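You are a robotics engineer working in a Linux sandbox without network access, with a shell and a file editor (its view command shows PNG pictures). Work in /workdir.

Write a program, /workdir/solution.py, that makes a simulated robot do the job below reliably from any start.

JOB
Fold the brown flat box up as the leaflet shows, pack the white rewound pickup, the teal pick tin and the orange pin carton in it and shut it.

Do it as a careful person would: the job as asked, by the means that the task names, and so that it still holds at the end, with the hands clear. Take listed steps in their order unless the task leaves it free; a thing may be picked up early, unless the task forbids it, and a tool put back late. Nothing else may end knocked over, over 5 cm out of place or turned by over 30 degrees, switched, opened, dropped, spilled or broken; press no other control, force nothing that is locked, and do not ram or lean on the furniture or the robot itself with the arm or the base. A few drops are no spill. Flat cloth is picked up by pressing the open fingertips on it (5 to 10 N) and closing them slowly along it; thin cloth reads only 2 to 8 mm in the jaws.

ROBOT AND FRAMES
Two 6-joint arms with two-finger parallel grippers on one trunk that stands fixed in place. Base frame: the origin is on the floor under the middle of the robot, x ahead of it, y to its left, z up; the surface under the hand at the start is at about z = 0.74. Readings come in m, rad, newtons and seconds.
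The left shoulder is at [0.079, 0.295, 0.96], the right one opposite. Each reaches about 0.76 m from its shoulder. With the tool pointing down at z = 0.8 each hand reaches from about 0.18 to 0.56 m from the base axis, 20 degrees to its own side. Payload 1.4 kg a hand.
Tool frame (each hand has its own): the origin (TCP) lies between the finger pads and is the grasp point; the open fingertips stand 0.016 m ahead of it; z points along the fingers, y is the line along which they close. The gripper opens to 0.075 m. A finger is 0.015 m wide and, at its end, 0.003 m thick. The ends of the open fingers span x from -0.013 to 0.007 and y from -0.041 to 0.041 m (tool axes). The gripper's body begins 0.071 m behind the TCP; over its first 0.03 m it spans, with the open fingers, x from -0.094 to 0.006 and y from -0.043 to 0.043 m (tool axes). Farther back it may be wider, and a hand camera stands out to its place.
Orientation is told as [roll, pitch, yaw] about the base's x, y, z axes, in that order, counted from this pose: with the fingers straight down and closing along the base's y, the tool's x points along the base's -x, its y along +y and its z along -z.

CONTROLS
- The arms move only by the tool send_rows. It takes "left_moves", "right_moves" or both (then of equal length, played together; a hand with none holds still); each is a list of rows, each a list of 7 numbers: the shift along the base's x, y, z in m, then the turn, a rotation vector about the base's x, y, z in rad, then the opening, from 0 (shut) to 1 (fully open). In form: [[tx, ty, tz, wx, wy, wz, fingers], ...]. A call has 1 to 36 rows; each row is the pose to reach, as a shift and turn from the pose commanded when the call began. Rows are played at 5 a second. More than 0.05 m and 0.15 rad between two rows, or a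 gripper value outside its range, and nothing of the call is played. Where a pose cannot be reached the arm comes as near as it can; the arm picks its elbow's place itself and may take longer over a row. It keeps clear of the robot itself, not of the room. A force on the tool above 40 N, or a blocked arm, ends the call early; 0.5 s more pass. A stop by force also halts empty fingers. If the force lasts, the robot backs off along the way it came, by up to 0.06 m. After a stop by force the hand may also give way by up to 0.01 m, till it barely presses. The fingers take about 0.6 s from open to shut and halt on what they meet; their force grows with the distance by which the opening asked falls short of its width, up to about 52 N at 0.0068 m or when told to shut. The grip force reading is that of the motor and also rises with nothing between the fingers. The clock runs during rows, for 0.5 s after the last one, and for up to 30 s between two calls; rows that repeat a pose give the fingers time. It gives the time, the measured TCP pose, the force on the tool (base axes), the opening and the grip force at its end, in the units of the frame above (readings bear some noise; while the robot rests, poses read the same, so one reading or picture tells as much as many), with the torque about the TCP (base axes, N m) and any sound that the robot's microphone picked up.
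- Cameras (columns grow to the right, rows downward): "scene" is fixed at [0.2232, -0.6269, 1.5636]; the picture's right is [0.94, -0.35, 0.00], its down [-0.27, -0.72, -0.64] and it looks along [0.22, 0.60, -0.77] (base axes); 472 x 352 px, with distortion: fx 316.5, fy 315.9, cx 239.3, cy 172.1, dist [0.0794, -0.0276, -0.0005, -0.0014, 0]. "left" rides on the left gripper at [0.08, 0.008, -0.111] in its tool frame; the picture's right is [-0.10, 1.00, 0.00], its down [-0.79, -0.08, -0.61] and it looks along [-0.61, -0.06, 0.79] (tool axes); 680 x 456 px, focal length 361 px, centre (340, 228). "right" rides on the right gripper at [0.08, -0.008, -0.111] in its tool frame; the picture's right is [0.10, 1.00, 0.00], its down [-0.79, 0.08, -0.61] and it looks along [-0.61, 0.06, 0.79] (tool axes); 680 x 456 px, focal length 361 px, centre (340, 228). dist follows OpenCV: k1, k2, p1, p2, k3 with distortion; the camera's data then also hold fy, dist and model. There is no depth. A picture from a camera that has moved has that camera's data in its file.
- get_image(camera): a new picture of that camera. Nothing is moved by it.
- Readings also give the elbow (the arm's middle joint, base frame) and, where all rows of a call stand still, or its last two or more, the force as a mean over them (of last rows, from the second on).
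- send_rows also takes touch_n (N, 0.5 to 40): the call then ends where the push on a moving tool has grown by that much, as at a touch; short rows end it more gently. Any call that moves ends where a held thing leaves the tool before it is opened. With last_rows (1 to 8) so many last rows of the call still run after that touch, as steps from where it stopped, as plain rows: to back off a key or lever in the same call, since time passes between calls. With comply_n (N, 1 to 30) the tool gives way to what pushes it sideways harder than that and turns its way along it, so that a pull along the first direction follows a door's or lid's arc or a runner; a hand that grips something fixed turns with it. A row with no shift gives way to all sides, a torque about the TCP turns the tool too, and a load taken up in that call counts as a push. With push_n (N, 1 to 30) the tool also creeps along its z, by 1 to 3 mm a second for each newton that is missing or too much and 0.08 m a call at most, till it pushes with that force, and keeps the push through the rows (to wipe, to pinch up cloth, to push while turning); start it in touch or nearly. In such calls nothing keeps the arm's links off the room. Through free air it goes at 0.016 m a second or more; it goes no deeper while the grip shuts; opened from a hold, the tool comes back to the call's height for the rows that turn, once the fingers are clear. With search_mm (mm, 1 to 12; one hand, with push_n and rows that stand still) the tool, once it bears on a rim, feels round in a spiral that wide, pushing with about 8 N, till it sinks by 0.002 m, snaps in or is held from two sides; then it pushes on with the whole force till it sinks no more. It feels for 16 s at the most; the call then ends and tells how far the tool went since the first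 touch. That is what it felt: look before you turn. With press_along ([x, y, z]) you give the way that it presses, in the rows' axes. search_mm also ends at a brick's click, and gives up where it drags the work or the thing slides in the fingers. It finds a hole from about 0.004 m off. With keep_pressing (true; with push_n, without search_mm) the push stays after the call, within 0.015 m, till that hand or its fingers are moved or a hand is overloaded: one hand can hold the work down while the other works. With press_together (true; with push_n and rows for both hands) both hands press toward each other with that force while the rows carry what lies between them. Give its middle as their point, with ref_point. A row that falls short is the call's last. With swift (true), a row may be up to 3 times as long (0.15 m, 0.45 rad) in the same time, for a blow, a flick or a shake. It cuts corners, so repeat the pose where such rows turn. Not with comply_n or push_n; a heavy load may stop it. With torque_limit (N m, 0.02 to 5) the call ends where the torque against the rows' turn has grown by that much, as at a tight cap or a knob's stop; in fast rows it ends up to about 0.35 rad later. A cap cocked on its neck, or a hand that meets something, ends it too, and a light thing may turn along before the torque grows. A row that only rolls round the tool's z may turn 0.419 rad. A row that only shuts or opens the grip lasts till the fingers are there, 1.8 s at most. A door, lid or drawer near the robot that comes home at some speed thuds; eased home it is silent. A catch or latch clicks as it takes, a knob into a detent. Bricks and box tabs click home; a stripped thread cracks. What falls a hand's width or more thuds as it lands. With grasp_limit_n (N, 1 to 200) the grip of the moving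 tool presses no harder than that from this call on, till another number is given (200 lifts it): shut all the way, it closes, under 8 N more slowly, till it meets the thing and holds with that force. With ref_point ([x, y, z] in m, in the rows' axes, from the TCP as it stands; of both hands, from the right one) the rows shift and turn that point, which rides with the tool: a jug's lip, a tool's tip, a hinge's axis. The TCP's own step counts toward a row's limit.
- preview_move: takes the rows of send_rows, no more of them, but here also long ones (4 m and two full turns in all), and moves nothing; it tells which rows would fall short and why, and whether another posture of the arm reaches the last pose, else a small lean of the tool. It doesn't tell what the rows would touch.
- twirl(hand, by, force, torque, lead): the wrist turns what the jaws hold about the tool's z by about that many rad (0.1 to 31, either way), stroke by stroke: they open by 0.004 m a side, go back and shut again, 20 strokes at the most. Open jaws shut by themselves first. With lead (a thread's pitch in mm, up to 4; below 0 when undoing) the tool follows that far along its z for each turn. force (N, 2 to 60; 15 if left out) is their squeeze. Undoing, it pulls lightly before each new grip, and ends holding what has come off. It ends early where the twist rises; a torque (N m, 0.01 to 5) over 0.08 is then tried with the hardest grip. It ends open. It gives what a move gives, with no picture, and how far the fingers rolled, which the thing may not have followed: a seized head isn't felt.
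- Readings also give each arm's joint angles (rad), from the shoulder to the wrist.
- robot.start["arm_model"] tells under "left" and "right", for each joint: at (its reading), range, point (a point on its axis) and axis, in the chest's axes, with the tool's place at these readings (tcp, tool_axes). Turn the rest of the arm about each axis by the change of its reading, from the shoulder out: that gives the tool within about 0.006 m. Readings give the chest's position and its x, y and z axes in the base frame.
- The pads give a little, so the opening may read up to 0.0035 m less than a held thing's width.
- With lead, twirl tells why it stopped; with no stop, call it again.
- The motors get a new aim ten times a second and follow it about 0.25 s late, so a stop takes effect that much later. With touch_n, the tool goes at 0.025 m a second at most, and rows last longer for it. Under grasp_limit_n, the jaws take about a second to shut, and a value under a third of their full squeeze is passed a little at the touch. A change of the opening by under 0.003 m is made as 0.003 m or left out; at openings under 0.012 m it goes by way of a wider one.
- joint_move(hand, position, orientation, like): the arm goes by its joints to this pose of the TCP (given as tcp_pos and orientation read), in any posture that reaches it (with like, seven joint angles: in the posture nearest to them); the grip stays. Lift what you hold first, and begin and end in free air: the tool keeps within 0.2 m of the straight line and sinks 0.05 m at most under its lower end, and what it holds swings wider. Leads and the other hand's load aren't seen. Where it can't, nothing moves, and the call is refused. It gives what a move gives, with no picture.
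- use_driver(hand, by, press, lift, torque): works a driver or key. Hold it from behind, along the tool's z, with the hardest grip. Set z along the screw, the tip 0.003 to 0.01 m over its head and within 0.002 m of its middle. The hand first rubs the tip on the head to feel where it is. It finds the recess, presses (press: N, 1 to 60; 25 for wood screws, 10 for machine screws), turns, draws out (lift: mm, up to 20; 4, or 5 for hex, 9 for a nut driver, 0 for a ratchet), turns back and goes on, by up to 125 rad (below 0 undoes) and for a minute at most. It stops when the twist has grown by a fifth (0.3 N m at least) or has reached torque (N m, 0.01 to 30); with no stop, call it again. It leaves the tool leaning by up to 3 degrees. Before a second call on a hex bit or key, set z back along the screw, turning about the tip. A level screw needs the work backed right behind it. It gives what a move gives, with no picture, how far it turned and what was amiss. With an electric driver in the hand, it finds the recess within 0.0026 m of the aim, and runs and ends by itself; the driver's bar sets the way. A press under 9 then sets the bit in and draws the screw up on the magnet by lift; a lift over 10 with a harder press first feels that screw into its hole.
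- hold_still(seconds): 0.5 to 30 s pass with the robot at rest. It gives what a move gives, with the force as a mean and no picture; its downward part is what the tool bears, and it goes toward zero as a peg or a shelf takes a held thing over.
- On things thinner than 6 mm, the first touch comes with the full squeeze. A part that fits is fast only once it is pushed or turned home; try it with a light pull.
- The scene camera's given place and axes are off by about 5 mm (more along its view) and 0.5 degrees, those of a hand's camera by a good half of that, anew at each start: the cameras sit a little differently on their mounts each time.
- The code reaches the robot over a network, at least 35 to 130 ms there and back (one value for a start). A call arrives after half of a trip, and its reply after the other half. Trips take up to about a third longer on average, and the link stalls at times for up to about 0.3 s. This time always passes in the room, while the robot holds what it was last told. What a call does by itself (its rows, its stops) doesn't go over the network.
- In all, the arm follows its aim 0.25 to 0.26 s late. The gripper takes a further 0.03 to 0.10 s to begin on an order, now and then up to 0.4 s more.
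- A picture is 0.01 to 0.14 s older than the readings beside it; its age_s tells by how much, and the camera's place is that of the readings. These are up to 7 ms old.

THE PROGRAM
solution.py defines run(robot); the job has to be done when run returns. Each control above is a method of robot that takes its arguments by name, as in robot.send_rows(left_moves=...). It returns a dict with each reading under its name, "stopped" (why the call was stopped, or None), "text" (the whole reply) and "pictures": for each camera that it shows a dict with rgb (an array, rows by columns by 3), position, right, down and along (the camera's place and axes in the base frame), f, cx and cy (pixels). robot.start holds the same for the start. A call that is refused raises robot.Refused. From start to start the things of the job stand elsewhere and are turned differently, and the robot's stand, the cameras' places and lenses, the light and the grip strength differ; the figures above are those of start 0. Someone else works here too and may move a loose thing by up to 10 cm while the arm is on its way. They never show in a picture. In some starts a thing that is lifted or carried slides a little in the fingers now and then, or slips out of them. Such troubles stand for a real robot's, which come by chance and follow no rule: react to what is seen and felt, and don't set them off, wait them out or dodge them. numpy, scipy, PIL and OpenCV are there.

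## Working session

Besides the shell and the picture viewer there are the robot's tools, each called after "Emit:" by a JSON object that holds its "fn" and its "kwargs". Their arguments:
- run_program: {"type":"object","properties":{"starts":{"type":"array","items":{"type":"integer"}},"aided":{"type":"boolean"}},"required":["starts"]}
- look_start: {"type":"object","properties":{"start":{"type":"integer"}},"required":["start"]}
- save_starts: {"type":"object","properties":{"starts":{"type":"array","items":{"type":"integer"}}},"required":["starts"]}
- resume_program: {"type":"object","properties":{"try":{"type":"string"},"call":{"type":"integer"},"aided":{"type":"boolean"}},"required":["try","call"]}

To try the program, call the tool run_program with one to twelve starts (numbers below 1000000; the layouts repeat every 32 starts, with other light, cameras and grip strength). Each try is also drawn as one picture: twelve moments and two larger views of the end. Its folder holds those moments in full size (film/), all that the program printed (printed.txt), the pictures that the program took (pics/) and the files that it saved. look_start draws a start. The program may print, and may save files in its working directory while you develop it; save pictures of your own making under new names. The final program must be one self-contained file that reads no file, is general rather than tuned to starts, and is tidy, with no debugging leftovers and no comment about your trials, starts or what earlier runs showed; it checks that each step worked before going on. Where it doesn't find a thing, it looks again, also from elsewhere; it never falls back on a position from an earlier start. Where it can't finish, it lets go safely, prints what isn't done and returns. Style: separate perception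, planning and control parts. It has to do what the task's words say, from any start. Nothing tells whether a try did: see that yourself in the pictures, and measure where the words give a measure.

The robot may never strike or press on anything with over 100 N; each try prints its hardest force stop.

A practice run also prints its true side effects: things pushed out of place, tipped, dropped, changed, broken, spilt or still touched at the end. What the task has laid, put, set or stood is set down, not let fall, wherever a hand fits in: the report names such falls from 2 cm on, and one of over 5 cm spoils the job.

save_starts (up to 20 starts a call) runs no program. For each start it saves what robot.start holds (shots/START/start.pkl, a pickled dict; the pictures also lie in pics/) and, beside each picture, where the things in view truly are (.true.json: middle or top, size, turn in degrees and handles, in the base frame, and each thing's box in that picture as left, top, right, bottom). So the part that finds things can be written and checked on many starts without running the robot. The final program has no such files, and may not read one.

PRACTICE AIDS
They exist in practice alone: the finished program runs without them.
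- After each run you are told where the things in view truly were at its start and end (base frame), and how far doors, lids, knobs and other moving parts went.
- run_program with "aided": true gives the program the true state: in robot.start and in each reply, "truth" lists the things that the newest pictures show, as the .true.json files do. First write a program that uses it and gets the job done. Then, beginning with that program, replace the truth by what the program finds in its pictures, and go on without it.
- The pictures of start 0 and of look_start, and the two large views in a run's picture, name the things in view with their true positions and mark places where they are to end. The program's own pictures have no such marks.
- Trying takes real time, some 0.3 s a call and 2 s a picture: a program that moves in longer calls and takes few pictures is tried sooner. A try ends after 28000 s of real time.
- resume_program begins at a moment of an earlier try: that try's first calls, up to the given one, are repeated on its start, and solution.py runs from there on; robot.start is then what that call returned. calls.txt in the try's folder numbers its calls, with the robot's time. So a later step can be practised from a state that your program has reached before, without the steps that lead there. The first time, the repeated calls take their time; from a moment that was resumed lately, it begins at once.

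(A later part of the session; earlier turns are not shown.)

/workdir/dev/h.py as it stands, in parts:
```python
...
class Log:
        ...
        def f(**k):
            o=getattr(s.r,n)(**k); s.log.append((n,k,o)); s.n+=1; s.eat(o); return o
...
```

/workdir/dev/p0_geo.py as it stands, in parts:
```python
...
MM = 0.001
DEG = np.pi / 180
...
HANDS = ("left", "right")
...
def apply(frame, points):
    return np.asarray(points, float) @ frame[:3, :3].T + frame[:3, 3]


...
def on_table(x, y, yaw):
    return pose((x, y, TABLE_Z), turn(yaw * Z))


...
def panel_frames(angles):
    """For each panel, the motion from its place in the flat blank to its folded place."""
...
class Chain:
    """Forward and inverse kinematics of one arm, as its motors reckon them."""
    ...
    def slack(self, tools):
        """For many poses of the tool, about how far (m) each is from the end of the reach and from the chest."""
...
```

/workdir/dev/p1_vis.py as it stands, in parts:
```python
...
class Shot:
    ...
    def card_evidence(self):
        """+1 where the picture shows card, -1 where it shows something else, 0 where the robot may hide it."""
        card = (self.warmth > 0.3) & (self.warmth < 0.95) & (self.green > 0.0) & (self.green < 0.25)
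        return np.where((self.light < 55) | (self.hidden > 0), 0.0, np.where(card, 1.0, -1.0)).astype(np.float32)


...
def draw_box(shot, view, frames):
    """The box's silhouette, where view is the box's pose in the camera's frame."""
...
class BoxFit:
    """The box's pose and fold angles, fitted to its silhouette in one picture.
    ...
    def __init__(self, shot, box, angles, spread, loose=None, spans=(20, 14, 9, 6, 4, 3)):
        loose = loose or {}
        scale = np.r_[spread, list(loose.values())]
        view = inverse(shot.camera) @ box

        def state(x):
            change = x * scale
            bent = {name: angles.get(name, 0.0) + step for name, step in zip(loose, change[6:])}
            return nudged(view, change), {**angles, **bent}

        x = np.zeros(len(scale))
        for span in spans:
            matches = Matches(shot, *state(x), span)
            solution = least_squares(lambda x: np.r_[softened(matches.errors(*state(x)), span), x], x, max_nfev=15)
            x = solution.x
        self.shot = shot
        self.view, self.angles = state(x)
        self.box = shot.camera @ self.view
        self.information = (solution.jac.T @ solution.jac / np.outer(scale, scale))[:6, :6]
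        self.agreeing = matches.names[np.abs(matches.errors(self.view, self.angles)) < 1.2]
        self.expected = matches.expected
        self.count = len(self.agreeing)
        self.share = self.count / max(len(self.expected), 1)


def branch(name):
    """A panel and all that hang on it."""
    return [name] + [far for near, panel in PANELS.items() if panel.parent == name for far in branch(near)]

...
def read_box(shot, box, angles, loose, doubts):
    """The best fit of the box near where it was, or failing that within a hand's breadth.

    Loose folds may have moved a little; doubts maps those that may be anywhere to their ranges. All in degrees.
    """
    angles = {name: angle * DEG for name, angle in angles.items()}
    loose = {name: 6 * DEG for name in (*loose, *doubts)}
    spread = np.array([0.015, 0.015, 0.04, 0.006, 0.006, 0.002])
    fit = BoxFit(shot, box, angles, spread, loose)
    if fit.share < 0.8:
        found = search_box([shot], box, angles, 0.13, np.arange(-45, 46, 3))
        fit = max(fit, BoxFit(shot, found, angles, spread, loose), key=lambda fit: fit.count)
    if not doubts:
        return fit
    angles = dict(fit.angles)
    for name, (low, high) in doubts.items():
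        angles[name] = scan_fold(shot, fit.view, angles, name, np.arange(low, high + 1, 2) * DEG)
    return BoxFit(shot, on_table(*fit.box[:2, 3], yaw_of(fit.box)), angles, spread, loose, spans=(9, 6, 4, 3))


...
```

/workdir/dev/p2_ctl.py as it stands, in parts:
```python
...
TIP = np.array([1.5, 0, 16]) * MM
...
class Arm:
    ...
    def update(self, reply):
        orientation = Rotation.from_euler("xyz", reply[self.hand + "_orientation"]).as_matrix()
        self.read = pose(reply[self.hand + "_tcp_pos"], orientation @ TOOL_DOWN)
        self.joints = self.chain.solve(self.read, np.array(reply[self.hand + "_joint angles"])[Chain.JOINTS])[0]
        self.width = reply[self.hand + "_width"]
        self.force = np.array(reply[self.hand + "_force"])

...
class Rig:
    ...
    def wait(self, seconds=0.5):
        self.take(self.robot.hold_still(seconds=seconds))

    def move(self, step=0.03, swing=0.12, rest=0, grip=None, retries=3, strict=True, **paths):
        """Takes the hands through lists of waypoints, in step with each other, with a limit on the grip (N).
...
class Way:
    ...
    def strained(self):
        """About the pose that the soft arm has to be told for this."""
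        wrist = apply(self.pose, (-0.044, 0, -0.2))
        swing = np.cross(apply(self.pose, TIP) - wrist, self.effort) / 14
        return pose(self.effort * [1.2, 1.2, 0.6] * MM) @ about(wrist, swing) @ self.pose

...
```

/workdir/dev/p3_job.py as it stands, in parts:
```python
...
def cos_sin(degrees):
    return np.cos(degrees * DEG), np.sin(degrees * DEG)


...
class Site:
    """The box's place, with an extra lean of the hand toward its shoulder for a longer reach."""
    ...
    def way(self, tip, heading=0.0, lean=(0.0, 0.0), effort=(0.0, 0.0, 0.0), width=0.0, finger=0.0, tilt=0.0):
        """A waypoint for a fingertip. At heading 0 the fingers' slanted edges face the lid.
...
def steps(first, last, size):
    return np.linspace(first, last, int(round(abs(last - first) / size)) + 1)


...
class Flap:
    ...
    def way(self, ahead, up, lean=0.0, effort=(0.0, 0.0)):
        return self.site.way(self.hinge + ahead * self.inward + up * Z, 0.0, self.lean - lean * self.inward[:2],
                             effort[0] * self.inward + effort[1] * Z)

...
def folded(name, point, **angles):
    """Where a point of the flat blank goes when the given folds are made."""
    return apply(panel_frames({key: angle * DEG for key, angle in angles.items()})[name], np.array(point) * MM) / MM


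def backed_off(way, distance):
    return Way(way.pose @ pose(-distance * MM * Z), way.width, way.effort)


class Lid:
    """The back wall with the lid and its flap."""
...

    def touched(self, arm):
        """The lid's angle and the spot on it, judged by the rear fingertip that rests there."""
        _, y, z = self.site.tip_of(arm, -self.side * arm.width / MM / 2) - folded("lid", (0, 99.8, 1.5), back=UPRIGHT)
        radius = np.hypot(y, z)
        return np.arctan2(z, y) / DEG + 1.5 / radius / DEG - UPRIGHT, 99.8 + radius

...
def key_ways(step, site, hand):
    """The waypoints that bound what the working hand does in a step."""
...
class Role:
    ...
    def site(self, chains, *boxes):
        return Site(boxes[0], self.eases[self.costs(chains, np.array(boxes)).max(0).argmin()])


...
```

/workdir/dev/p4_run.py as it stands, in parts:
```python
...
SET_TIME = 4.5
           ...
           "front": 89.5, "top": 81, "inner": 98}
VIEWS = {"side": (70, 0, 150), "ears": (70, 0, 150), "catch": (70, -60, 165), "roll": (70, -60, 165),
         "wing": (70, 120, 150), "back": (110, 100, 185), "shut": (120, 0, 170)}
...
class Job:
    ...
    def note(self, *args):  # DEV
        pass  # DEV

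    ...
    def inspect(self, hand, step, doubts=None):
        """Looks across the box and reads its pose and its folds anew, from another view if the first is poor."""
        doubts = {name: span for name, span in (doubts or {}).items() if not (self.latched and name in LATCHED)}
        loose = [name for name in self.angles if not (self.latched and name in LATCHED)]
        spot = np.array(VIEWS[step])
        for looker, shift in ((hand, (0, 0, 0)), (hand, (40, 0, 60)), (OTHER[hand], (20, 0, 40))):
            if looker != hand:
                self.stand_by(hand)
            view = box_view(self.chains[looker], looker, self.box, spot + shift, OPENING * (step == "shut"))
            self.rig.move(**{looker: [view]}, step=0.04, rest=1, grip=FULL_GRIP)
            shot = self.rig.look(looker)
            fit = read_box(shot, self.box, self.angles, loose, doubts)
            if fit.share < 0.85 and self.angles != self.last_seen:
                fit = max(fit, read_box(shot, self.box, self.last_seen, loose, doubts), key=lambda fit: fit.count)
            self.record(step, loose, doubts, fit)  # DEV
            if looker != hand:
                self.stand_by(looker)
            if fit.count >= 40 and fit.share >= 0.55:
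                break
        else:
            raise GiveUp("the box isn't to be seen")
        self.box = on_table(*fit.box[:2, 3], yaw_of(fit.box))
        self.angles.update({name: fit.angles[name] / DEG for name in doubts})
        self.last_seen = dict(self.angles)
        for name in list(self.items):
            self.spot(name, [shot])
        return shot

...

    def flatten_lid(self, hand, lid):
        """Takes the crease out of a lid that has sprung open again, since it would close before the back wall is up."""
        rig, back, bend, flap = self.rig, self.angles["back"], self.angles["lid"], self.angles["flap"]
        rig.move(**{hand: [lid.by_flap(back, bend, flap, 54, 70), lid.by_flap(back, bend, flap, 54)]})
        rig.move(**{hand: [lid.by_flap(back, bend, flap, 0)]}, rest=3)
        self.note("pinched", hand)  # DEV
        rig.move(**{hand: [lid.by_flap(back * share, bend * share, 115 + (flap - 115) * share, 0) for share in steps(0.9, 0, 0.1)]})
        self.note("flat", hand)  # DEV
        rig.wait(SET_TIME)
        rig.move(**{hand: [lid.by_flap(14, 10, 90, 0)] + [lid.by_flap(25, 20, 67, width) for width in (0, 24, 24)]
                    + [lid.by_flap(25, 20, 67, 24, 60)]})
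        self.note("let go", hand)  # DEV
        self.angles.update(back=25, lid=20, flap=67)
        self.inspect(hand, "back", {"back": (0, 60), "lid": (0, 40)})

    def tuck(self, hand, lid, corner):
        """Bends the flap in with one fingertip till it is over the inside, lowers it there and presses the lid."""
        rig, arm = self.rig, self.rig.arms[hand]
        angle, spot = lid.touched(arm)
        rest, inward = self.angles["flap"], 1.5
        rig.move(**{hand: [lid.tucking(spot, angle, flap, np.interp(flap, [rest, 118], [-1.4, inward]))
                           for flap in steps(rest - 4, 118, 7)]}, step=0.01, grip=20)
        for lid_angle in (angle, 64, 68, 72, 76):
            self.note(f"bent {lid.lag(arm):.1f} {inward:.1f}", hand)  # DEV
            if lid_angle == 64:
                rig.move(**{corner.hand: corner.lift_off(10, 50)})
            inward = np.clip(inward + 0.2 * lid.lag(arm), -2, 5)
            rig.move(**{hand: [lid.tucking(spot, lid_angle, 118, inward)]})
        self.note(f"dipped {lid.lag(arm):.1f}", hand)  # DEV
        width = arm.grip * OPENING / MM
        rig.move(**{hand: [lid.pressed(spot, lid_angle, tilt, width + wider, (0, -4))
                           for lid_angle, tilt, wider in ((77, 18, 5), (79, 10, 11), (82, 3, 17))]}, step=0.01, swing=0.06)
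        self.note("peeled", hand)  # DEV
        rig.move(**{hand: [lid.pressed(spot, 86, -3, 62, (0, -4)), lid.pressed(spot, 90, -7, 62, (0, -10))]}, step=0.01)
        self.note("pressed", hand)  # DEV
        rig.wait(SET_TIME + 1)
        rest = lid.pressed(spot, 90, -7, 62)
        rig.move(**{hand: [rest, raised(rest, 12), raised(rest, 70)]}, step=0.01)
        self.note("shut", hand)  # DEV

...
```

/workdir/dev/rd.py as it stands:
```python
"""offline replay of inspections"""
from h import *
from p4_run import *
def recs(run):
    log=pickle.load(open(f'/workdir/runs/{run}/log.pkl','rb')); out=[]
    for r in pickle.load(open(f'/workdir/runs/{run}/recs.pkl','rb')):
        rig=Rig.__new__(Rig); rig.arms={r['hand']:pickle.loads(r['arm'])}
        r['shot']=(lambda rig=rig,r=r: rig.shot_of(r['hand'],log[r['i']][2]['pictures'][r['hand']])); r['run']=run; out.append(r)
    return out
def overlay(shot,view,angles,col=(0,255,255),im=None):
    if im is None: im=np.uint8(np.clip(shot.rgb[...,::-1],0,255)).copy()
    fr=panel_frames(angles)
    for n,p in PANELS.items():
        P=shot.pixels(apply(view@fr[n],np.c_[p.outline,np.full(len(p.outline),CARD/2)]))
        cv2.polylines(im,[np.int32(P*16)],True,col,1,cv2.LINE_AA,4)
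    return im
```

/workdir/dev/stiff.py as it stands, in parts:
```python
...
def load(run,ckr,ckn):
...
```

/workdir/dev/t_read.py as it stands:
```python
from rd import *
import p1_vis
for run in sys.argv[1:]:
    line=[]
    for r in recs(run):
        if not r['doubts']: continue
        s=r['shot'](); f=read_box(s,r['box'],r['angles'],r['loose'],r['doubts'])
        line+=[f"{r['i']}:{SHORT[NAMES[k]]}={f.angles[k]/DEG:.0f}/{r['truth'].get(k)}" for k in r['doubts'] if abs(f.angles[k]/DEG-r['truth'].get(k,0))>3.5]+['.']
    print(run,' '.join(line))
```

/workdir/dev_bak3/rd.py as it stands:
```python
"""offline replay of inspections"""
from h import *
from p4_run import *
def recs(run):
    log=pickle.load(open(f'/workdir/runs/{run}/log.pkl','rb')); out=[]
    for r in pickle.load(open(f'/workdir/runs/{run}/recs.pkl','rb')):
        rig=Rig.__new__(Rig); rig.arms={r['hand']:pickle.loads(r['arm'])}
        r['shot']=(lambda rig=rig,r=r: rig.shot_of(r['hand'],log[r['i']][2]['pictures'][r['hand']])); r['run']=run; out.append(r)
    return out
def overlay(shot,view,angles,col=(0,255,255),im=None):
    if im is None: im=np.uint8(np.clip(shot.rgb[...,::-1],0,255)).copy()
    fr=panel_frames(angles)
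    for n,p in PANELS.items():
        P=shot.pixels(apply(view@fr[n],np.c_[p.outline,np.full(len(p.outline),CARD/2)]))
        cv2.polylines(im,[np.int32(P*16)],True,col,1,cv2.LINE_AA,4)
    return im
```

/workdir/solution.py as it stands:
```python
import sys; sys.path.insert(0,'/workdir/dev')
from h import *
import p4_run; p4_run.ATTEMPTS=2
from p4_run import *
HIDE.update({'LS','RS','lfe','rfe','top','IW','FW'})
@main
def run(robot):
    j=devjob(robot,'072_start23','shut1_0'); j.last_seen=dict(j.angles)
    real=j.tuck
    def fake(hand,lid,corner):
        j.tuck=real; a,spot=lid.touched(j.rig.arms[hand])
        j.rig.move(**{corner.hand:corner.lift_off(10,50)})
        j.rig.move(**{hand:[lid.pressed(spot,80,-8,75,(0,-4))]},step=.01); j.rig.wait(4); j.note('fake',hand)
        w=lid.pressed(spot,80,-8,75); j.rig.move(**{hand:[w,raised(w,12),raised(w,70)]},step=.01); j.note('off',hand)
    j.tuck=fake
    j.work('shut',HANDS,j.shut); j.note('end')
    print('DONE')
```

Emit:
{"fn": "resume_program", "kwargs": {"try": "072_start23", "call": 251, "aided": true}}

```text
start 23: the program crashed; ended at 661 s after 3 calls; force stops 0; side effects: none; picture: runs/074_start23/film.png
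truly, at the start (base frame, m): brown flat box middle [0.388, -0.02, 0.741], turned -92.0 degrees; white rewound pickup middle [0.276, 0.185, 0.749], turned 19.0 degrees; brown flat box inside top [0.39, -0.02, 0.743], turned -92.0 degrees; teal pick tin middle [0.32, -0.238, 0.748], turned 25.0 degrees; orange pin carton middle [0.537, -0.254, 0.748], turned -43.0 degrees; brown flat box left front ear middle [0.311, 0.1, 0.741], turned to -0.0 degrees (shut 90.0, open 0.0); brown flat box inner wall middle [0.261, -0.016, 0.741], turned to -0.0 degrees (shut 90.0, open 0.0); brown flat box wall top middle [0.285, -0.017, 0.741], turned to -0.0 degrees (shut 90.0, open 0.0); brown flat box front wall middle [0.31, -0.018, 0.741], turned to -0.0 degrees (shut 90.0, open 0.0); brown flat box left side middle [0.392, 0.098, 0.741], turned to 0.0 degrees (shut 90.0, open 0.0); brown flat box right front ear middle [0.304, -0.136, 0.741], turned to -0.0 degrees (shut 90.0, open 0.0); brown flat box right side middle [0.384, -0.138, 0.741], turned to 0.0 degrees (shut 90.0, open 0.0); brown flat box left back ear middle [0.469, 0.095, 0.741], turned to 0.0 degrees (shut 90.0, open 0.0); brown flat box back wall middle [0.466, -0.023, 0.741], turned to -0.0 degrees (shut 90.0, open 0.0); brown flat box right back ear middle [0.462, -0.14, 0.741], turned to 0.0 degrees (shut 90.0, open 0.0); small valve middle [0.358, -0.379, 0.778], turned -90.0 degrees
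truly, at the end (base frame, m): brown flat box middle [0.396, -0.023, 0.741], turned -91.0 degrees; white rewound pickup middle [0.405, 0.033, 0.752], turned -1.0 degrees; brown flat box inside top [0.398, -0.023, 0.743], turned -91.0 degrees; teal pick tin middle [0.4, -0.071, 0.751], turned 104.0 degrees; orange pin carton middle [0.395, -0.016, 0.751], turned -1.0 degrees; brown flat box right side middle [0.395, -0.119, 0.763], turned to 91.7 degrees (shut 90.0, open 0.0); brown flat box left side middle [0.397, 0.073, 0.763], turned to 89.8 degrees (shut 90.0, open 0.0); brown flat box left lid wing middle [0.52, 0.065, 0.814], turned to 101.2 degrees (shut 90.0, open 0.0); brown flat box left back ear middle [0.452, 0.049, 0.763], turned to 85.3 degrees (shut 90.0, open 0.0); brown flat box right back ear middle [0.45, -0.095, 0.762], turned to 87.6 degrees (shut 90.0, open 0.0); brown flat box wall top middle [0.343, -0.023, 0.785], turned to 81.4 degrees (shut 90.0, open 0.0); small valve middle [0.42, -0.379, 0.778], turned -90.0 degrees; brown flat box right lid wing middle [0.518, -0.114, 0.814], turned to 98.3 degrees (shut 90.0, open 0.0); brown flat box inner wall middle [0.347, -0.023, 0.764], turned to 97.6 degrees (shut 90.0, open 0.0); brown flat box front wall middle [0.339, -0.023, 0.763], turned to 89.4 degrees (shut 90.0, open 0.0); brown flat box lid middle [0.527, -0.024, 0.801], turned to 0.3 degrees (shut 90.0, open 0.0)
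truly, parts that move: brown flat box left front ear turns from 90 (shut) to 0 (open) degrees: -0 at the start, -0 to -0 on the way, -0 at the end; brown flat box inner wall turns from 90 (shut) to 0 (open) degrees: -0 at the start, -0 to 97.6 on the way, 97.6 at the end; brown flat box wall top turns from 90 (shut) to 0 (open) degrees: -0 at the start, -0 to 81.4 on the way, 81.4 at the end; brown flat box front wall turns from 90 (shut) to 0 (open) degrees: -0 at the start, -0 to 89.4 on the way, 89.4 at the end; brown flat box left side turns from 90 (shut) to 0 (open) degrees: 0 at the start, 0 to 89.8 on the way, 89.8 at the end; brown flat box right front ear turns from 90 (shut) to 0 (open) degrees: -0 at the start, -0 to -0 on the way, -0 at the end; brown flat box right side turns from 90 (shut) to 0 (open) degrees: 0 at the start, 0 to 91.7 on the way, 91.7 at the end; brown flat box left back ear turns from 90 (shut) to 0 (open) degrees: 0 at the start, 0 to 85.3 on the way, 85.3 at the end
shut left 0
Traceback (most recent call last):
  File "/workdir/dev/h.py", line 44, in run
    try: go(robot)
         ~~^^^^^^^
  File "solution.py", line 16, in run
    j.work('shut',HANDS,j.shut); j.note('end')
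    ~~~~~~^^^^^^^^^^^^^^^^^^^^^
  File "/workdir/dev/p4_run.py", line 192, in work
    self.ck(f"{step}{len(self.stages)}_{attempt}")  # DEV
    ~~~~~~~^^^^^^^^^^^^^^^^^^^^^^^^^^^^^^^^^^^^^^^
  File "/workdir/dev/h.py", line 60, in ck
    def ck(s,name): ck(s.rig,name,B=s.box,state={k:v for k,v in s.__dict__.items() if k!='rig'})
                    ~~^^^^^^^^^^^^^^^^^^^^^^^^^^^^^^^^^^^^^^^^^^^^^^^^^^^^^^^^^^^^^^^^^^^^^^^^^^
  File "/workdir/dev/h.py", line 18, in ck
    pickle.dump(dict(n=rig.robot.n,arms=rig.arms,extra=extra),open(f'ck_{name}.pkl','wb')); open('cks.txt','a').write(f'{name} {rig.robot.n}\n')
    ~~~~~~~~~~~^^^^^^^^^^^^^^^^^^^^^^^^^^^^^^^^^^^^^^^^^^^^^^^^^^^^^^^^^^^^^^^^^^^^^^^^^^^
AttributeError: Can't get local object 'run.<locals>.fake'
```

```bash
cd /workdir; cut -c1-200 runs/074_start23/log.txt
```

```text
  [254] fit shut l n247 s0.96 d[0.5, -0.4, -2.0] -0.0 lw=111/101 BW=35/None
shut left 0
```

```bash
cd /workdir; sed -i 's/real=j.tuck/real=Job.tuck/; s/def fake(hand,lid,corner):/def fake(j,hand,lid,corner):/; s/j.tuck=real;/Job.tuck=real;/; s/j.tuck=fake/Job.tuck=fake/' solution.py; cat solution.py | tail -12
```

```text
@main
def run(robot):
    j=devjob(robot,'072_start23','shut1_0'); j.last_seen=dict(j.angles)
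    real=Job.tuck
    def fake(j,hand,lid,corner):
        Job.tuck=real; a,spot=lid.touched(j.rig.arms[hand])
        j.rig.move(**{corner.hand:corner.lift_off(10,50)})
        j.rig.move(**{hand:[lid.pressed(spot,80,-8,75,(0,-4))]},step=.01); j.rig.wait(4); j.note('fake',hand)
        w=lid.pressed(spot,80,-8,75); j.rig.move(**{hand:[w,raised(w,12),raised(w,70)]},step=.01); j.note('off',hand)
    Job.tuck=fake
    j.work('shut',HANDS,j.shut); j.note('end')
    print('DONE')
```

Emit:
{"fn": "resume_program", "kwargs": {"try": "072_start23", "call": 251, "aided": true}}

```text
start 23: the program ran to its end; ended at 722 s after 22 calls; force stops 0; side effects: none; picture: runs/075_start23/film.png
truly, at the start (base frame, m): brown flat box middle [0.388, -0.02, 0.741], turned -92.0 degrees; white rewound pickup middle [0.276, 0.185, 0.749], turned 19.0 degrees; brown flat box inside top [0.39, -0.02, 0.743], turned -92.0 degrees; teal pick tin middle [0.32, -0.238, 0.748], turned 25.0 degrees; orange pin carton middle [0.537, -0.254, 0.748], turned -43.0 degrees; brown flat box left front ear middle [0.311, 0.1, 0.741], turned to -0.0 degrees (shut 90.0, open 0.0); brown flat box inner wall middle [0.261, -0.016, 0.741], turned to -0.0 degrees (shut 90.0, open 0.0); brown flat box wall top middle [0.285, -0.017, 0.741], turned to -0.0 degrees (shut 90.0, open 0.0); brown flat box front wall middle [0.31, -0.018, 0.741], turned to -0.0 degrees (shut 90.0, open 0.0); brown flat box left side middle [0.392, 0.098, 0.741], turned to 0.0 degrees (shut 90.0, open 0.0); brown flat box right front ear middle [0.304, -0.136, 0.741], turned to -0.0 degrees (shut 90.0, open 0.0); brown flat box right side middle [0.384, -0.138, 0.741], turned to 0.0 degrees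 (shut 90.0, open 0.0); brown flat box left back ear middle [0.469, 0.095, 0.741], turned to 0.0 degrees (shut 90.0, open 0.0); brown flat box back wall middle [0.466, -0.023, 0.741], turned to -0.0 degrees (shut 90.0, open 0.0); brown flat box right back ear middle [0.462, -0.14, 0.741], turned to 0.0 degrees (shut 90.0, open 0.0); small valve middle [0.358, -0.379, 0.778], turned -90.0 degrees
truly, at the end (base frame, m): brown flat box middle [0.393, -0.02, 0.741], turned -92.0 degrees; white rewound pickup middle [0.404, 0.037, 0.752], turned -2.0 degrees; brown flat box inside top [0.395, -0.02, 0.743], turned -92.0 degrees; teal pick tin middle [0.397, -0.066, 0.751], turned 103.0 degrees; orange pin carton middle [0.393, -0.012, 0.751], turned -2.0 degrees; brown flat box right lid wing middle [0.452, -0.112, 0.827], turned to 98.3 degrees (shut 90.0, open 0.0); brown flat box left lid wing middle [0.457, 0.067, 0.827], turned to 101.2 degrees (shut 90.0, open 0.0); brown flat box right side middle [0.39, -0.116, 0.763], turned to 91.8 degrees (shut 90.0, open 0.0); brown flat box left side middle [0.396, 0.077, 0.763], turned to 89.8 degrees (shut 90.0, open 0.0); brown flat box right front ear middle [0.338, -0.087, 0.762], turned to 89.6 degrees (shut 90.0, open 0.0); brown flat box right back ear middle [0.445, -0.093, 0.762], turned to 88.1 degrees (shut 90.0, open 0.0); brown flat box left back ear middle [0.45, 0.051, 0.763], turned to 86.6 degrees (shut 90.0, open 0.0); small valve middle [0.358, -0.379, 0.778], turned -90.0 degrees; small valve middle [0.42, -0.379, 0.778], turned -90.0 degrees; white power plug middle [0.377, 0.326, 0.745], turned 90.0 degrees; brown flat box lid flap middle [0.447, -0.022, 0.883], turned to 62.0 degrees (shut 90.0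, open 0.0)
truly, parts that move: brown flat box left front ear turns from 90 (shut) to 0 (open) degrees: -0 at the start, -0 to -0 on the way, -0 at the end; brown flat box inner wall turns from 90 (shut) to 0 (open) degrees: -0 at the start, -0 to 97.6 on the way, 96.6 at the end; brown flat box wall top turns from 90 (shut) to 0 (open) degrees: -0 at the start, -0 to 82.3 on the way, 82.3 at the end; brown flat box front wall turns from 90 (shut) to 0 (open) degrees: -0 at the start, -0 to 90.6 on the way, 89.4 at the end; brown flat box left side turns from 90 (shut) to 0 (open) degrees: 0 at the start, 0 to 89.8 on the way, 89.8 at the end; brown flat box right front ear turns from 90 (shut) to 0 (open) degrees: -0 at the start, -0 to 89.6 on the way, 89.6 at the end; brown flat box right side turns from 90 (shut) to 0 (open) degrees: 0 at the start, 0 to 91.8 on the way, 91.8 at the end; brown flat box left back ear turns from 90 (shut) to 0 (open) degrees: 0 at the start, 0 to 90 on the way, 86.6 at the end
GIVEUP the step 'shut' fails
```

```bash
cd /workdir; cut -c1-200 runs/075_start23/log.txt
```

```text
  [254] fit shut l n259 s0.96 d[0.2, -0.4, -2.0] -0.1 lw=111/101 BW=35/None
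shut left 0
[255] 666s held: lbe=85 rbe=88 BW=39 lw=101 rw=98 box[397, -20, 741] -91 t0 |r tip[84.3, -51.4, 46.0] P[-3.7, 0.9, -19.0] w0
[257] 671s upright: rbe=90 BW=91 lid=17 flap=67 lw=101 rw=98 box[397, -20, 741] -91 t0 |l tip[-11.3, -4.6, 114.3] P[0.2, -2.5, -0.3] w75 |r tip[83.7, -49.5, 46.4] P[-2.0, 2.4, -17.9] w0
[258] 673s over: rbe=90 BW=91 lid=58 flap=67 lw=101 rw=98 box[397, -19, 741] -91 t0 |l tip[-12.0, -31.6, 83.2] P[-0.2, -1.2, -0.5] w75 |r tip[83.5, -50.7, 45.9] P[-0.1, -0.3, -17.0] w0
[261] 681s fake: lbe=90 BW=91 lid=83 flap=46 lw=101 rw=98 box[398, -19, 741] -91 t0 |l tip[-12.3, -39.7, 58.9] P[-0.1, -0.5, -2.1] w75
[262] 684s off: lbe=88 BW=72 lid=59 flap=54 lw=101 rw=98 box[395, -19, 741] -91 t0 |l tip[-12.9, -38.0, 128.8] P[0.3, -0.6, 1.2] w75
  [265] fit shut l n190 s0.83 d[-8.3, 0.7, -0.3] -0.0 BW?=76/72 lid?=100/47
shut: not as it should be: back
  [268] fit shut l n179 s0.80 d[-0.4, 1.0, -0.2] 0.0 BW?=50/72 lid?=119/47
shut left 1
[269] 713s held: rbe=88 BW=51 lid=47 flap=62 lw=101 rw=98 box[395, -17, 741] -92 t0 |r tip[86.4, -48.8, 42.9] P[-1.5, -0.5, -16.6] w0
shut: the left hand is out of reach at [0.4 0.1 0.8]
[269] 713s setback: rbe=88 BW=51 lid=47 flap=62 lw=101 rw=98 box[395, -17, 741] -92 t0 |l tip[-120.0, -1.7, 169.1] P[0.7, 0.1, -0.1] w75 |r tip[86.4, -48.8, 42.9] P[-1.5, -0.5, -16.6] w0
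GIVEUP the step 'shut' fails
```

```bash
cd /workdir; cat > tmp/v2.py <<'E'
import sys,time; sys.path.insert(0,'/workdir/dev')
from rd import *
ims=[]
def score(shot,view,angles):
    ev=shot.card_evidence(); return ev[draw_box(shot,view,panel_frames(angles))>0].sum()/np.maximum(ev,0).sum()
for run,idxs in (('073_start23',[-1]),('072_start23',[-1,-2,-3]),('075_start23',[0,1,2])):
  R=recs(run)
  for idx in idxs:
    r=R[idx]; s=r['shot'](); print(run,idx,{k:r['truth'].get(k) for k in ('back','lid','flap')}); best=None
    for b,l in ((88,94),(45,46),(40,0),(80,60)):
        t=time.time(); f=read_box(s,r['box'],{**r['angles'],'back':b,'lid':l,'flap':64},r['loose'],{'back':(20,92),'lid':(-10,96)})
        print('   ',(b,l),f.count,round(f.share,2),round(score(s,f.view,f.angles),3),[round(f.angles[k]/DEG) for k in ('back','lid','flap')],round(time.time()-t,1))
        if best is None or f.count>best.count: best=f
    if run[:3]=='075' and idx: ims.append(cv2.resize(overlay(s,best.view,best.angles)[::-1,::-1],None,fx=.9,fy=.9))
cv2.imwrite('tmp/a.png',np.hstack(ims))
E
OMP_NUM_THREADS=1 python3 tmp/v2.py
```

```text
073_start23 -1 {'back': 87, 'lid': 96, 'flap': 83}
    (88, 94) 255 1.0 0.57 [86, 84, 68] 3.6
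    (45, 46) 220 1.0 0.55 [86, 78, 66] 5.9
    (40, 0) 262 1.0 0.57 [86, 85, 67] 5.5
    (80, 60) 221 1.0 0.57 [86, 82, 82] 3.3
072_start23 -1 {'back': 35, 'lid': 45, 'flap': 68}
    (88, 94) 128 0.64 0.517 [80, 58, 66] 4.7
    (45, 46) 233 0.91 0.638 [36, 44, 67] 5.5
    (40, 0) 56 0.35 0.354 [54, 14, 64] 5.2
    (80, 60) 27 0.12 0.156 [90, 47, 71] 4.9
072_start23 -2 {'back': 35, 'lid': 45, 'flap': 67}
    (88, 94) 223 0.99 0.673 [35, 46, 61] 2.8
    (45, 46) 225 0.99 0.674 [34, 46, 59] 2.7
    (40, 0) 188 0.83 0.668 [44, 34, 64] 5.7
    (80, 60) 227 1.0 0.673 [33, 47, 63] 4.7
072_start23 -3 {'back': 35, 'lid': 45, 'flap': 67}
    (88, 94) 265 0.94 0.593 [32, 48, 57] 5.0
    (45, 46) 113 0.37 0.427 [18, 52, 64] 5.8
    (40, 0) 204 0.74 0.555 [69, -1, 63] 5.7
    (80, 60) 265 0.94 0.593 [32, 48, 54] 5.6
075_start23 0 {'back': None, 'lid': 0, 'flap': 67}
    (88, 94) 262 0.97 0.757 [39, -2, 67] 5.6
    (45, 46) 252 0.95 0.76 [34, 5, 66] 5.9
    (40, 0) 259 0.96 0.76 [36, 2, 67] 3.0
    (80, 60) 250 0.95 0.76 [33, 5, 66] 6.0
075_start23 1 {'back': 72, 'lid': 47, 'flap': 62}
    (88, 94) 191 0.82 0.608 [9, 96, 62] 5.9
    (45, 46) 217 0.94 0.609 [50, 48, 60] 3.0
    (40, 0) 225 0.78 0.497 [83, 94, 56] 4.8
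    (80, 60) 224 0.93 0.605 [49, 49, 73] 5.4
075_start23 2 {'back': 72, 'lid': 47, 'flap': 62}
    (88, 94) 181 0.8 0.573 [50, 119, 64] 3.8
    (45, 46) 203 0.94 0.606 [50, 48, 60] 2.8
    (40, 0) 196 0.83 0.528 [78, 98, 64] 4.5
    (80, 60) 236 0.8 0.509 [84, 92, 57] 6.1
```

View /workdir/tmp/a.png

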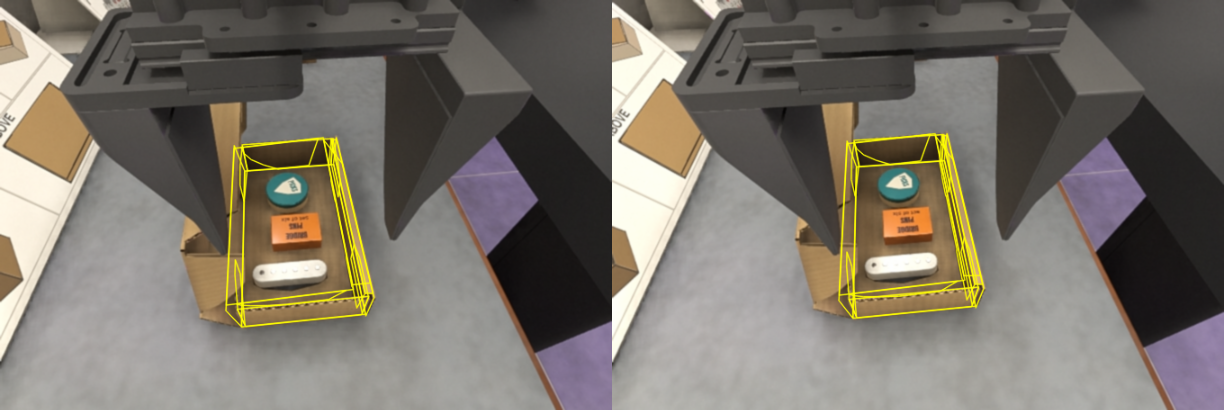

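```bash
cd /workdir; python3 - <<'E'
p='dev/p1_vis.py'; s=open(p).read()
s=s.replace('''        self.share = self.count / max(len(self.expected), 1)
''','''        self.share = self.count / max(len(self.expected), 1)

    def merit(self):
        """Of two fits to one picture, the better one agrees along its border and covers more of the card."""
        return self.share * self.shot.card_evidence()[draw_box(self.shot, self.view, panel_frames(self.angles)) > 0].sum()
''')
s=s.replace("fit = max(fit, BoxFit(shot, found, angles, spread, loose), key=lambda fit: fit.count)","fit = max(fit, BoxFit(shot, found, angles, spread, loose), key=BoxFit.merit)")
open(p,'w').write(s)
p='dev/p4_run.py'; s=open(p).read()
s=s.replace('''            if fit.share < 0.85 and self.angles != self.last_seen:
                fit = max(fit, read_box(shot, self.box, self.last_seen, loose, doubts), key=lambda fit: fit.count)
''','''            for angles in guesses:
                if fit.share < 0.9 and angles != self.angles:
                    fit = max(fit, read_box(shot, self.box, angles, loose, doubts), key=BoxFit.merit)
''')
s=s.replace('''        spot = np.array(VIEWS[step])
''','''        spot, guesses = np.array(VIEWS[step]), [self.last_seen] + [{**self.angles, **SPRUNG_OPEN}] * ("lid" in doubts)
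''')
s=s.replace('''VIEWS = {''','''SPRUNG_OPEN = {"back": 45, "lid": 46}
VIEWS = {''')
a=s.index('    def flatten_lid'); b=s.index('    def tuck(self')
s=s[:a]+'''    def flatten_lid(self, hand, lid):
        """Takes the crease out of a lid that has sprung open again, since it would close before the back wall is up."""
        rig, back, bend, flap = self.rig, self.angles["back"], self.angles["lid"], self.angles["flap"]
        start = lid.pushed_back(back, bend, flap, gap=14)
        rig.move(**{hand: [backed_off(start, 60), start]
                    + [lid.pushed_back(back * share, bend * share, flap, 2) for share in steps(1, 0, 0.1)]
                    + [lid.pushed_back(0, 0, flap, 6)]})
        self.note("flat", hand)  # DEV
        rig.wait(SET_TIME)
        back_up = [lid.pushed_back(30 * share, 25 * share, flap, gap=10 * share) for share in steps(0, 1, 0.25)]
        rig.move(**{hand: back_up + [backed_off(back_up[-1], 60)]})
        self.note("let go", hand)  # DEV
        self.angles.update(back=25, lid=20)
        self.inspect(hand, "back", {"back": (0, 50), "lid": (0, 36)})

'''+s[b:]
open(p,'w').write(s)
p='dev/p3_job.py'; s=open(p).read()
s=s.replace('''    def touched(self, arm):''','''    def pushed_back(self, back, lid, flap, push=0.0, gap=0.0):
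        """The shut fingers in front of the lid: on the flap's end while that overhangs, then at its foot."""
        foot, end = (folded(name, (0, y, 3), back=back, lid=lid, flap=flap) for name, y in (("lid", 190), ("flap", 238.2)))
        ahead, (c, s) = -np.array([0, *cos_sin(18)]), cos_sin(back + lid)
        _, y, z = foot + (max((end - foot) @ ahead, 0.0) + gap) * ahead
        return self.site.way((self.side * 30, y, z), self.side * 90, (self.side * 22, 0), (0, push * s, -push * c), tilt=32)

    def touched(self, arm):''')
open(p,'w').write(s)
E
cat > tmp/r2.py <<'E'
import sys; sys.path.insert(0,'/workdir/dev')
from p4_run import *
import pickle
np.set_printoptions(precision=0,suppress=True,linewidth=200)
st=pickle.load(open('/workdir/shots/23/start.pkl','rb')); ch={h:Chain(st,h) for h in HANDS}
boxes=np.array([on_table(x,y,a*DEG) for x,y,a in ((.34,0,-90),(.36,0,-90),(.40,0,-90),(.44,0,-90),(.40,.06,-90),(.40,-.06,-90),(.4,0,-75),(.4,0,-105))])
lid=Lid(Site(np.eye(4)),'left')
s=lid.pushed_back(50,48,62,gap=14)
for n,w in (('back',backed_off(s,60)),('s',s),('half',lid.pushed_back(25,24,62,2)),('flat',lid.pushed_back(0,0,62,6))):
    print(n,apply(w.pose,TIP)/MM,ch['left'].slack(boxes@w.strained())/MM)
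for w in key_ways('shut',Site(np.eye(4)),'left'): print(ch['left'].slack(boxes@w.pose)/MM)
E
export OMP_NUM_THREADS=1; python3 tmp/r2.py; python3 dev/t_read.py 059_start2 059_start7 059_start16 072_start23
```

```text
back [-52.   3. 159.] [138. 152. 155. 147. 137. 165. 169. 113.]
s [-30.  33. 112.] [129. 145. 154. 146. 138. 149. 169. 116.]
half [-30. 154.  89.] [142. 134. 101.  67. 119.  68. 121.  80.]
flat [-30. 190.   3.] [130. 113.  78.  43. 104.  46. 104.  54.]
[108.  92.  59.  24.  86.  26.  81.  38.]
[144. 140. 119.  89. 135.  82. 123. 110.]
[125. 118. 100.  68. 107.  65. 112.  80.]
[ 48.  66. 104. 143. 104. 104.  98. 108.]
[102. 121. 117.  84. 128.  80. 127. 101.]
059_start2 . . . . . . . . .
059_start7 . . 83:lfe=90/86 . . . . . . . . . .
059_start16 . . 75:lfe=90/85 . 95:rfe=89/85 . . . . . 166:rw=74/82 . 171:rw=74/82 . 179:rw=75/82 . 184:rw=75/82 . 192:rw=74/82 .
072_start23 . . . 68:BW=42/46 . 77:BW=34/38 77:lid=6/1 . 156:flap=110/67 . . 177:BW=81/35 177:lid=71/45 177:flap=51/68 .
```

Emit:
{"fn": "resume_program", "kwargs": {"try": "072_start23", "call": 251, "aided": true}}

```text
start 23: the program ran to its end; ended at 765 s after 40 calls; force stops 0; side effects: none; picture: runs/076_start23/film.png
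truly, at the start (base frame, m): brown flat box middle [0.388, -0.02, 0.741], turned -92.0 degrees; white rewound pickup middle [0.276, 0.185, 0.749], turned 19.0 degrees; brown flat box inside top [0.39, -0.02, 0.743], turned -92.0 degrees; teal pick tin middle [0.32, -0.238, 0.748], turned 25.0 degrees; orange pin carton middle [0.537, -0.254, 0.748], turned -43.0 degrees; brown flat box left front ear middle [0.311, 0.1, 0.741], turned to -0.0 degrees (shut 90.0, open 0.0); brown flat box inner wall middle [0.261, -0.016, 0.741], turned to -0.0 degrees (shut 90.0, open 0.0); brown flat box wall top middle [0.285, -0.017, 0.741], turned to -0.0 degrees (shut 90.0, open 0.0); brown flat box front wall middle [0.31, -0.018, 0.741], turned to -0.0 degrees (shut 90.0, open 0.0); brown flat box left side middle [0.392, 0.098, 0.741], turned to 0.0 degrees (shut 90.0, open 0.0); brown flat box right front ear middle [0.304, -0.136, 0.741], turned to -0.0 degrees (shut 90.0, open 0.0); brown flat box right side middle [0.384, -0.138, 0.741], turned to 0.0 degrees (shut 90.0, open 0.0); brown flat box left back ear middle [0.469, 0.095, 0.741], turned to 0.0 degrees (shut 90.0, open 0.0); brown flat box back wall middle [0.466, -0.023, 0.741], turned to -0.0 degrees (shut 90.0, open 0.0); brown flat box right back ear middle [0.462, -0.14, 0.741], turned to 0.0 degrees (shut 90.0, open 0.0); small valve middle [0.358, -0.379, 0.778], turned -90.0 degrees
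truly, at the end (base frame, m): brown flat box middle [0.376, -0.01, 0.741], turned -92.0 degrees; white rewound pickup middle [0.389, 0.047, 0.752], turned -3.0 degrees; brown flat box inside top [0.378, -0.01, 0.743], turned -92.0 degrees; teal pick tin middle [0.381, -0.057, 0.751], turned 103.0 degrees; orange pin carton middle [0.378, -0.002, 0.751], turned -3.0 degrees; brown flat box right side middle [0.373, -0.105, 0.763], turned to 91.6 degrees (shut 90.0, open 0.0); brown flat box left lid wing middle [0.5, 0.075, 0.805], turned to 101.2 degrees (shut 90.0, open 0.0); brown flat box left side middle [0.38, 0.087, 0.763], turned to 89.6 degrees (shut 90.0, open 0.0); brown flat box left back ear middle [0.435, 0.061, 0.763], turned to 82.7 degrees (shut 90.0, open 0.0); brown flat box right lid wing middle [0.493, -0.104, 0.805], turned to 98.3 degrees (shut 90.0, open 0.0); brown flat box right back ear middle [0.428, -0.083, 0.762], turned to 86.9 degrees (shut 90.0, open 0.0); brown flat box lid flap middle [0.531, -0.015, 0.848], turned to 67.1 degrees (shut 90.0, open 0.0); brown flat box wall top middle [0.323, -0.008, 0.785], turned to 90.4 degrees (shut 90.0, open 0.0); small valve middle [0.42, -0.379, 0.778], turned -90.0 degrees; brown flat box lid middle [0.507, -0.014, 0.793], turned to 34.3 degrees (shut 90.0, open 0.0); brown flat box inner wall middle [0.326, -0.008, 0.763], turned to 88.6 degrees (shut 90.0, open 0.0)
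truly, parts that move: brown flat box left front ear turns from 90 (shut) to 0 (open) degrees: -0 at the start, -0 to -0 on the way, -0 at the end; brown flat box inner wall turns from 90 (shut) to 0 (open) degrees: -0 at the start, -0 to 97.6 on the way, 88.6 at the end; brown flat box wall top turns from 90 (shut) to 0 (open) degrees: -0 at the start, -0 to 90.4 on the way, 90.4 at the end; brown flat box front wall turns from 90 (shut) to 0 (open) degrees: -0 at the start, -0 to 90.6 on the way, 89.3 at the end; brown flat box left side turns from 90 (shut) to 0 (open) degrees: 0 at the start, 0 to 89.8 on the way, 89.6 at the end; brown flat box right front ear turns from 90 (shut) to 0 (open) degrees: -0 at the start, -0 to -0 on the way, -0 at the end; brown flat box right side turns from 90 (shut) to 0 (open) degrees: 0 at the start, 0 to 91.7 on the way, 91.6 at the end; brown flat box left back ear turns from 90 (shut) to 0 (open) degrees: 0 at the start, 0 to 90 on the way, 82.7 at the end
GIVEUP the step 'shut' fails
```

```bash
cd /workdir; cut -c1-200 runs/076_start23/log.txt | tail -n +7
```

```text
[262] 684s off: lbe=88 BW=71 lid=59 flap=54 lw=101 rw=98 box[396, -19, 741] -91 t0 |l tip[-12.3, -39.0, 129.2] P[0.9, -0.3, -0.3] w75
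  [265] fit shut l n221 s0.94 d[-7.0, 0.5, -2.1] -0.3 BW?=50/71 lid?=49/47 rw=109/98
shut: not as it should be: back, lid
  [268] fit shut l n222 s0.95 d[-0.8, 0.5, -2.1] 0.1 BW?=51/71 lid?=48/47 rw=111/98
shut left 1
[269] 713s held: rbe=88 BW=51 lid=47 flap=62 lw=101 rw=98 box[398, -13, 741] -91 t0 |r tip[84.2, -49.8, 45.3] P[-0.8, -0.3, -17.4] w0
[270] 718s flat: lbe=83 rbe=87 flap=62 lw=101 rw=98 box[398, -12, 741] -91 t0 |l tip[-33.2, 186.1, -1.5] P[1.7, 1.5, -6.6] w0
[272] 725s let go: lbe=83 rbe=87 BW=8 lid=10 flap=62 lw=101 box[398, -12, 741] -91 t0 |l tip[-52.4, 106.3, 141.3] P[0.6, -1.2, 0.6] w0
  [274] fit back l n250 s0.95 d[-5.9, 3.7, -2.5] -0.3 BW?=4/8 lid?=15/10 lw=111/101
[276] 737s upright: lbe=83 rbe=87 BW=19 lid=36 lw=101 rw=98 box[399, -12, 741] -92 t0 |l tip[-9.3, -39.8, 81.1] P[0.8, -0.3, 0.1] w75 |r tip[89.6, -51.9, 45.9] P[0.6, 1.6, -16.3] w0
[277] 738s over: lbe=83 rbe=87 BW=19 lid=36 lw=101 rw=98 box[399, -12, 741] -92 t0 |l tip[-9.1, -40.0, 81.4] P[0.7, -0.3, 0.1] w75 |r tip[89.6, -52.9, 45.4] P[0.2, 0.1, -16.4] w0
[278] 741s bent -2.6 1.5: lbe=83 rbe=87 BW=19 lid=36 lw=101 rw=98 box[399, -11, 741] -92 t0 |l tip[-8.6, -18.8, 69.2] P[0.5, -0.1, 0.4] w39
[279] 742s bent -1.8 1.0: lbe=83 rbe=87 BW=19 lid=36 lw=101 rw=98 box[399, -11, 741] -92 t0 |l tip[-8.6, -19.6, 68.8] P[0.4, -0.8, 0.8] w39
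[281] 745s bent 0.5 0.7: lbe=83 rbe=87 BW=19 lid=36 lw=101 rw=98 box[399, -11, 741] -92 t0 |l tip[-9.1, -23.4, 63.3] P[0.5, -0.2, 0.6] w39
[282] 746s bent 0.3 0.8: lbe=83 rbe=87 BW=19 lid=36 lw=101 rw=98 box[399, -11, 741] -92 t0 |l tip[-9.9, -24.5, 58.1] P[0.4, 0.4, 0.7] w39
[283] 747s bent 0.3 0.8: lbe=83 rbe=87 BW=19 lid=36 lw=101 rw=98 box[399, -11, 741] -92 t0 |l tip[-9.8, -25.5, 53.2] P[0.2, -0.0, 0.7] w39
[284] 748s dipped -1.2: lbe=83 rbe=87 BW=19 lid=36 lw=101 rw=98 box[399, -11, 741] -92 t0 |l tip[-9.8, -24.6, 48.5] P[0.4, -1.0, 1.3] w39
[285] 750s peeled: lbe=83 rbe=87 BW=16 lid=34 lw=101 rw=98 box[381, -10, 741] -92 t0 |l tip[-11.2, -39.3, 47.4] P[0.9, -1.2, -0.1] w55
[286] 752s pressed: lbe=83 rbe=87 BW=16 lid=34 lw=101 rw=98 box[376, -10, 741] -92 t0 |l tip[-11.7, -41.8, 41.1] P[0.3, -0.6, -4.1] w62
[288] 761s shut: lbe=83 rbe=87 BW=16 lid=34 flap=67 lw=101 box[376, -10, 741] -92 t0 |l tip[-8.2, -40.8, 117.4] P[0.9, -0.1, 0.1] w62
  [291] fit shut l n215 s0.96 d[-0.7, -24.3, -2.6] -0.7 BW?=14/16 lid?=35/34 lw=108/101
shut: not as it should be: back, lid
GIVEUP the step 'shut' fails
```

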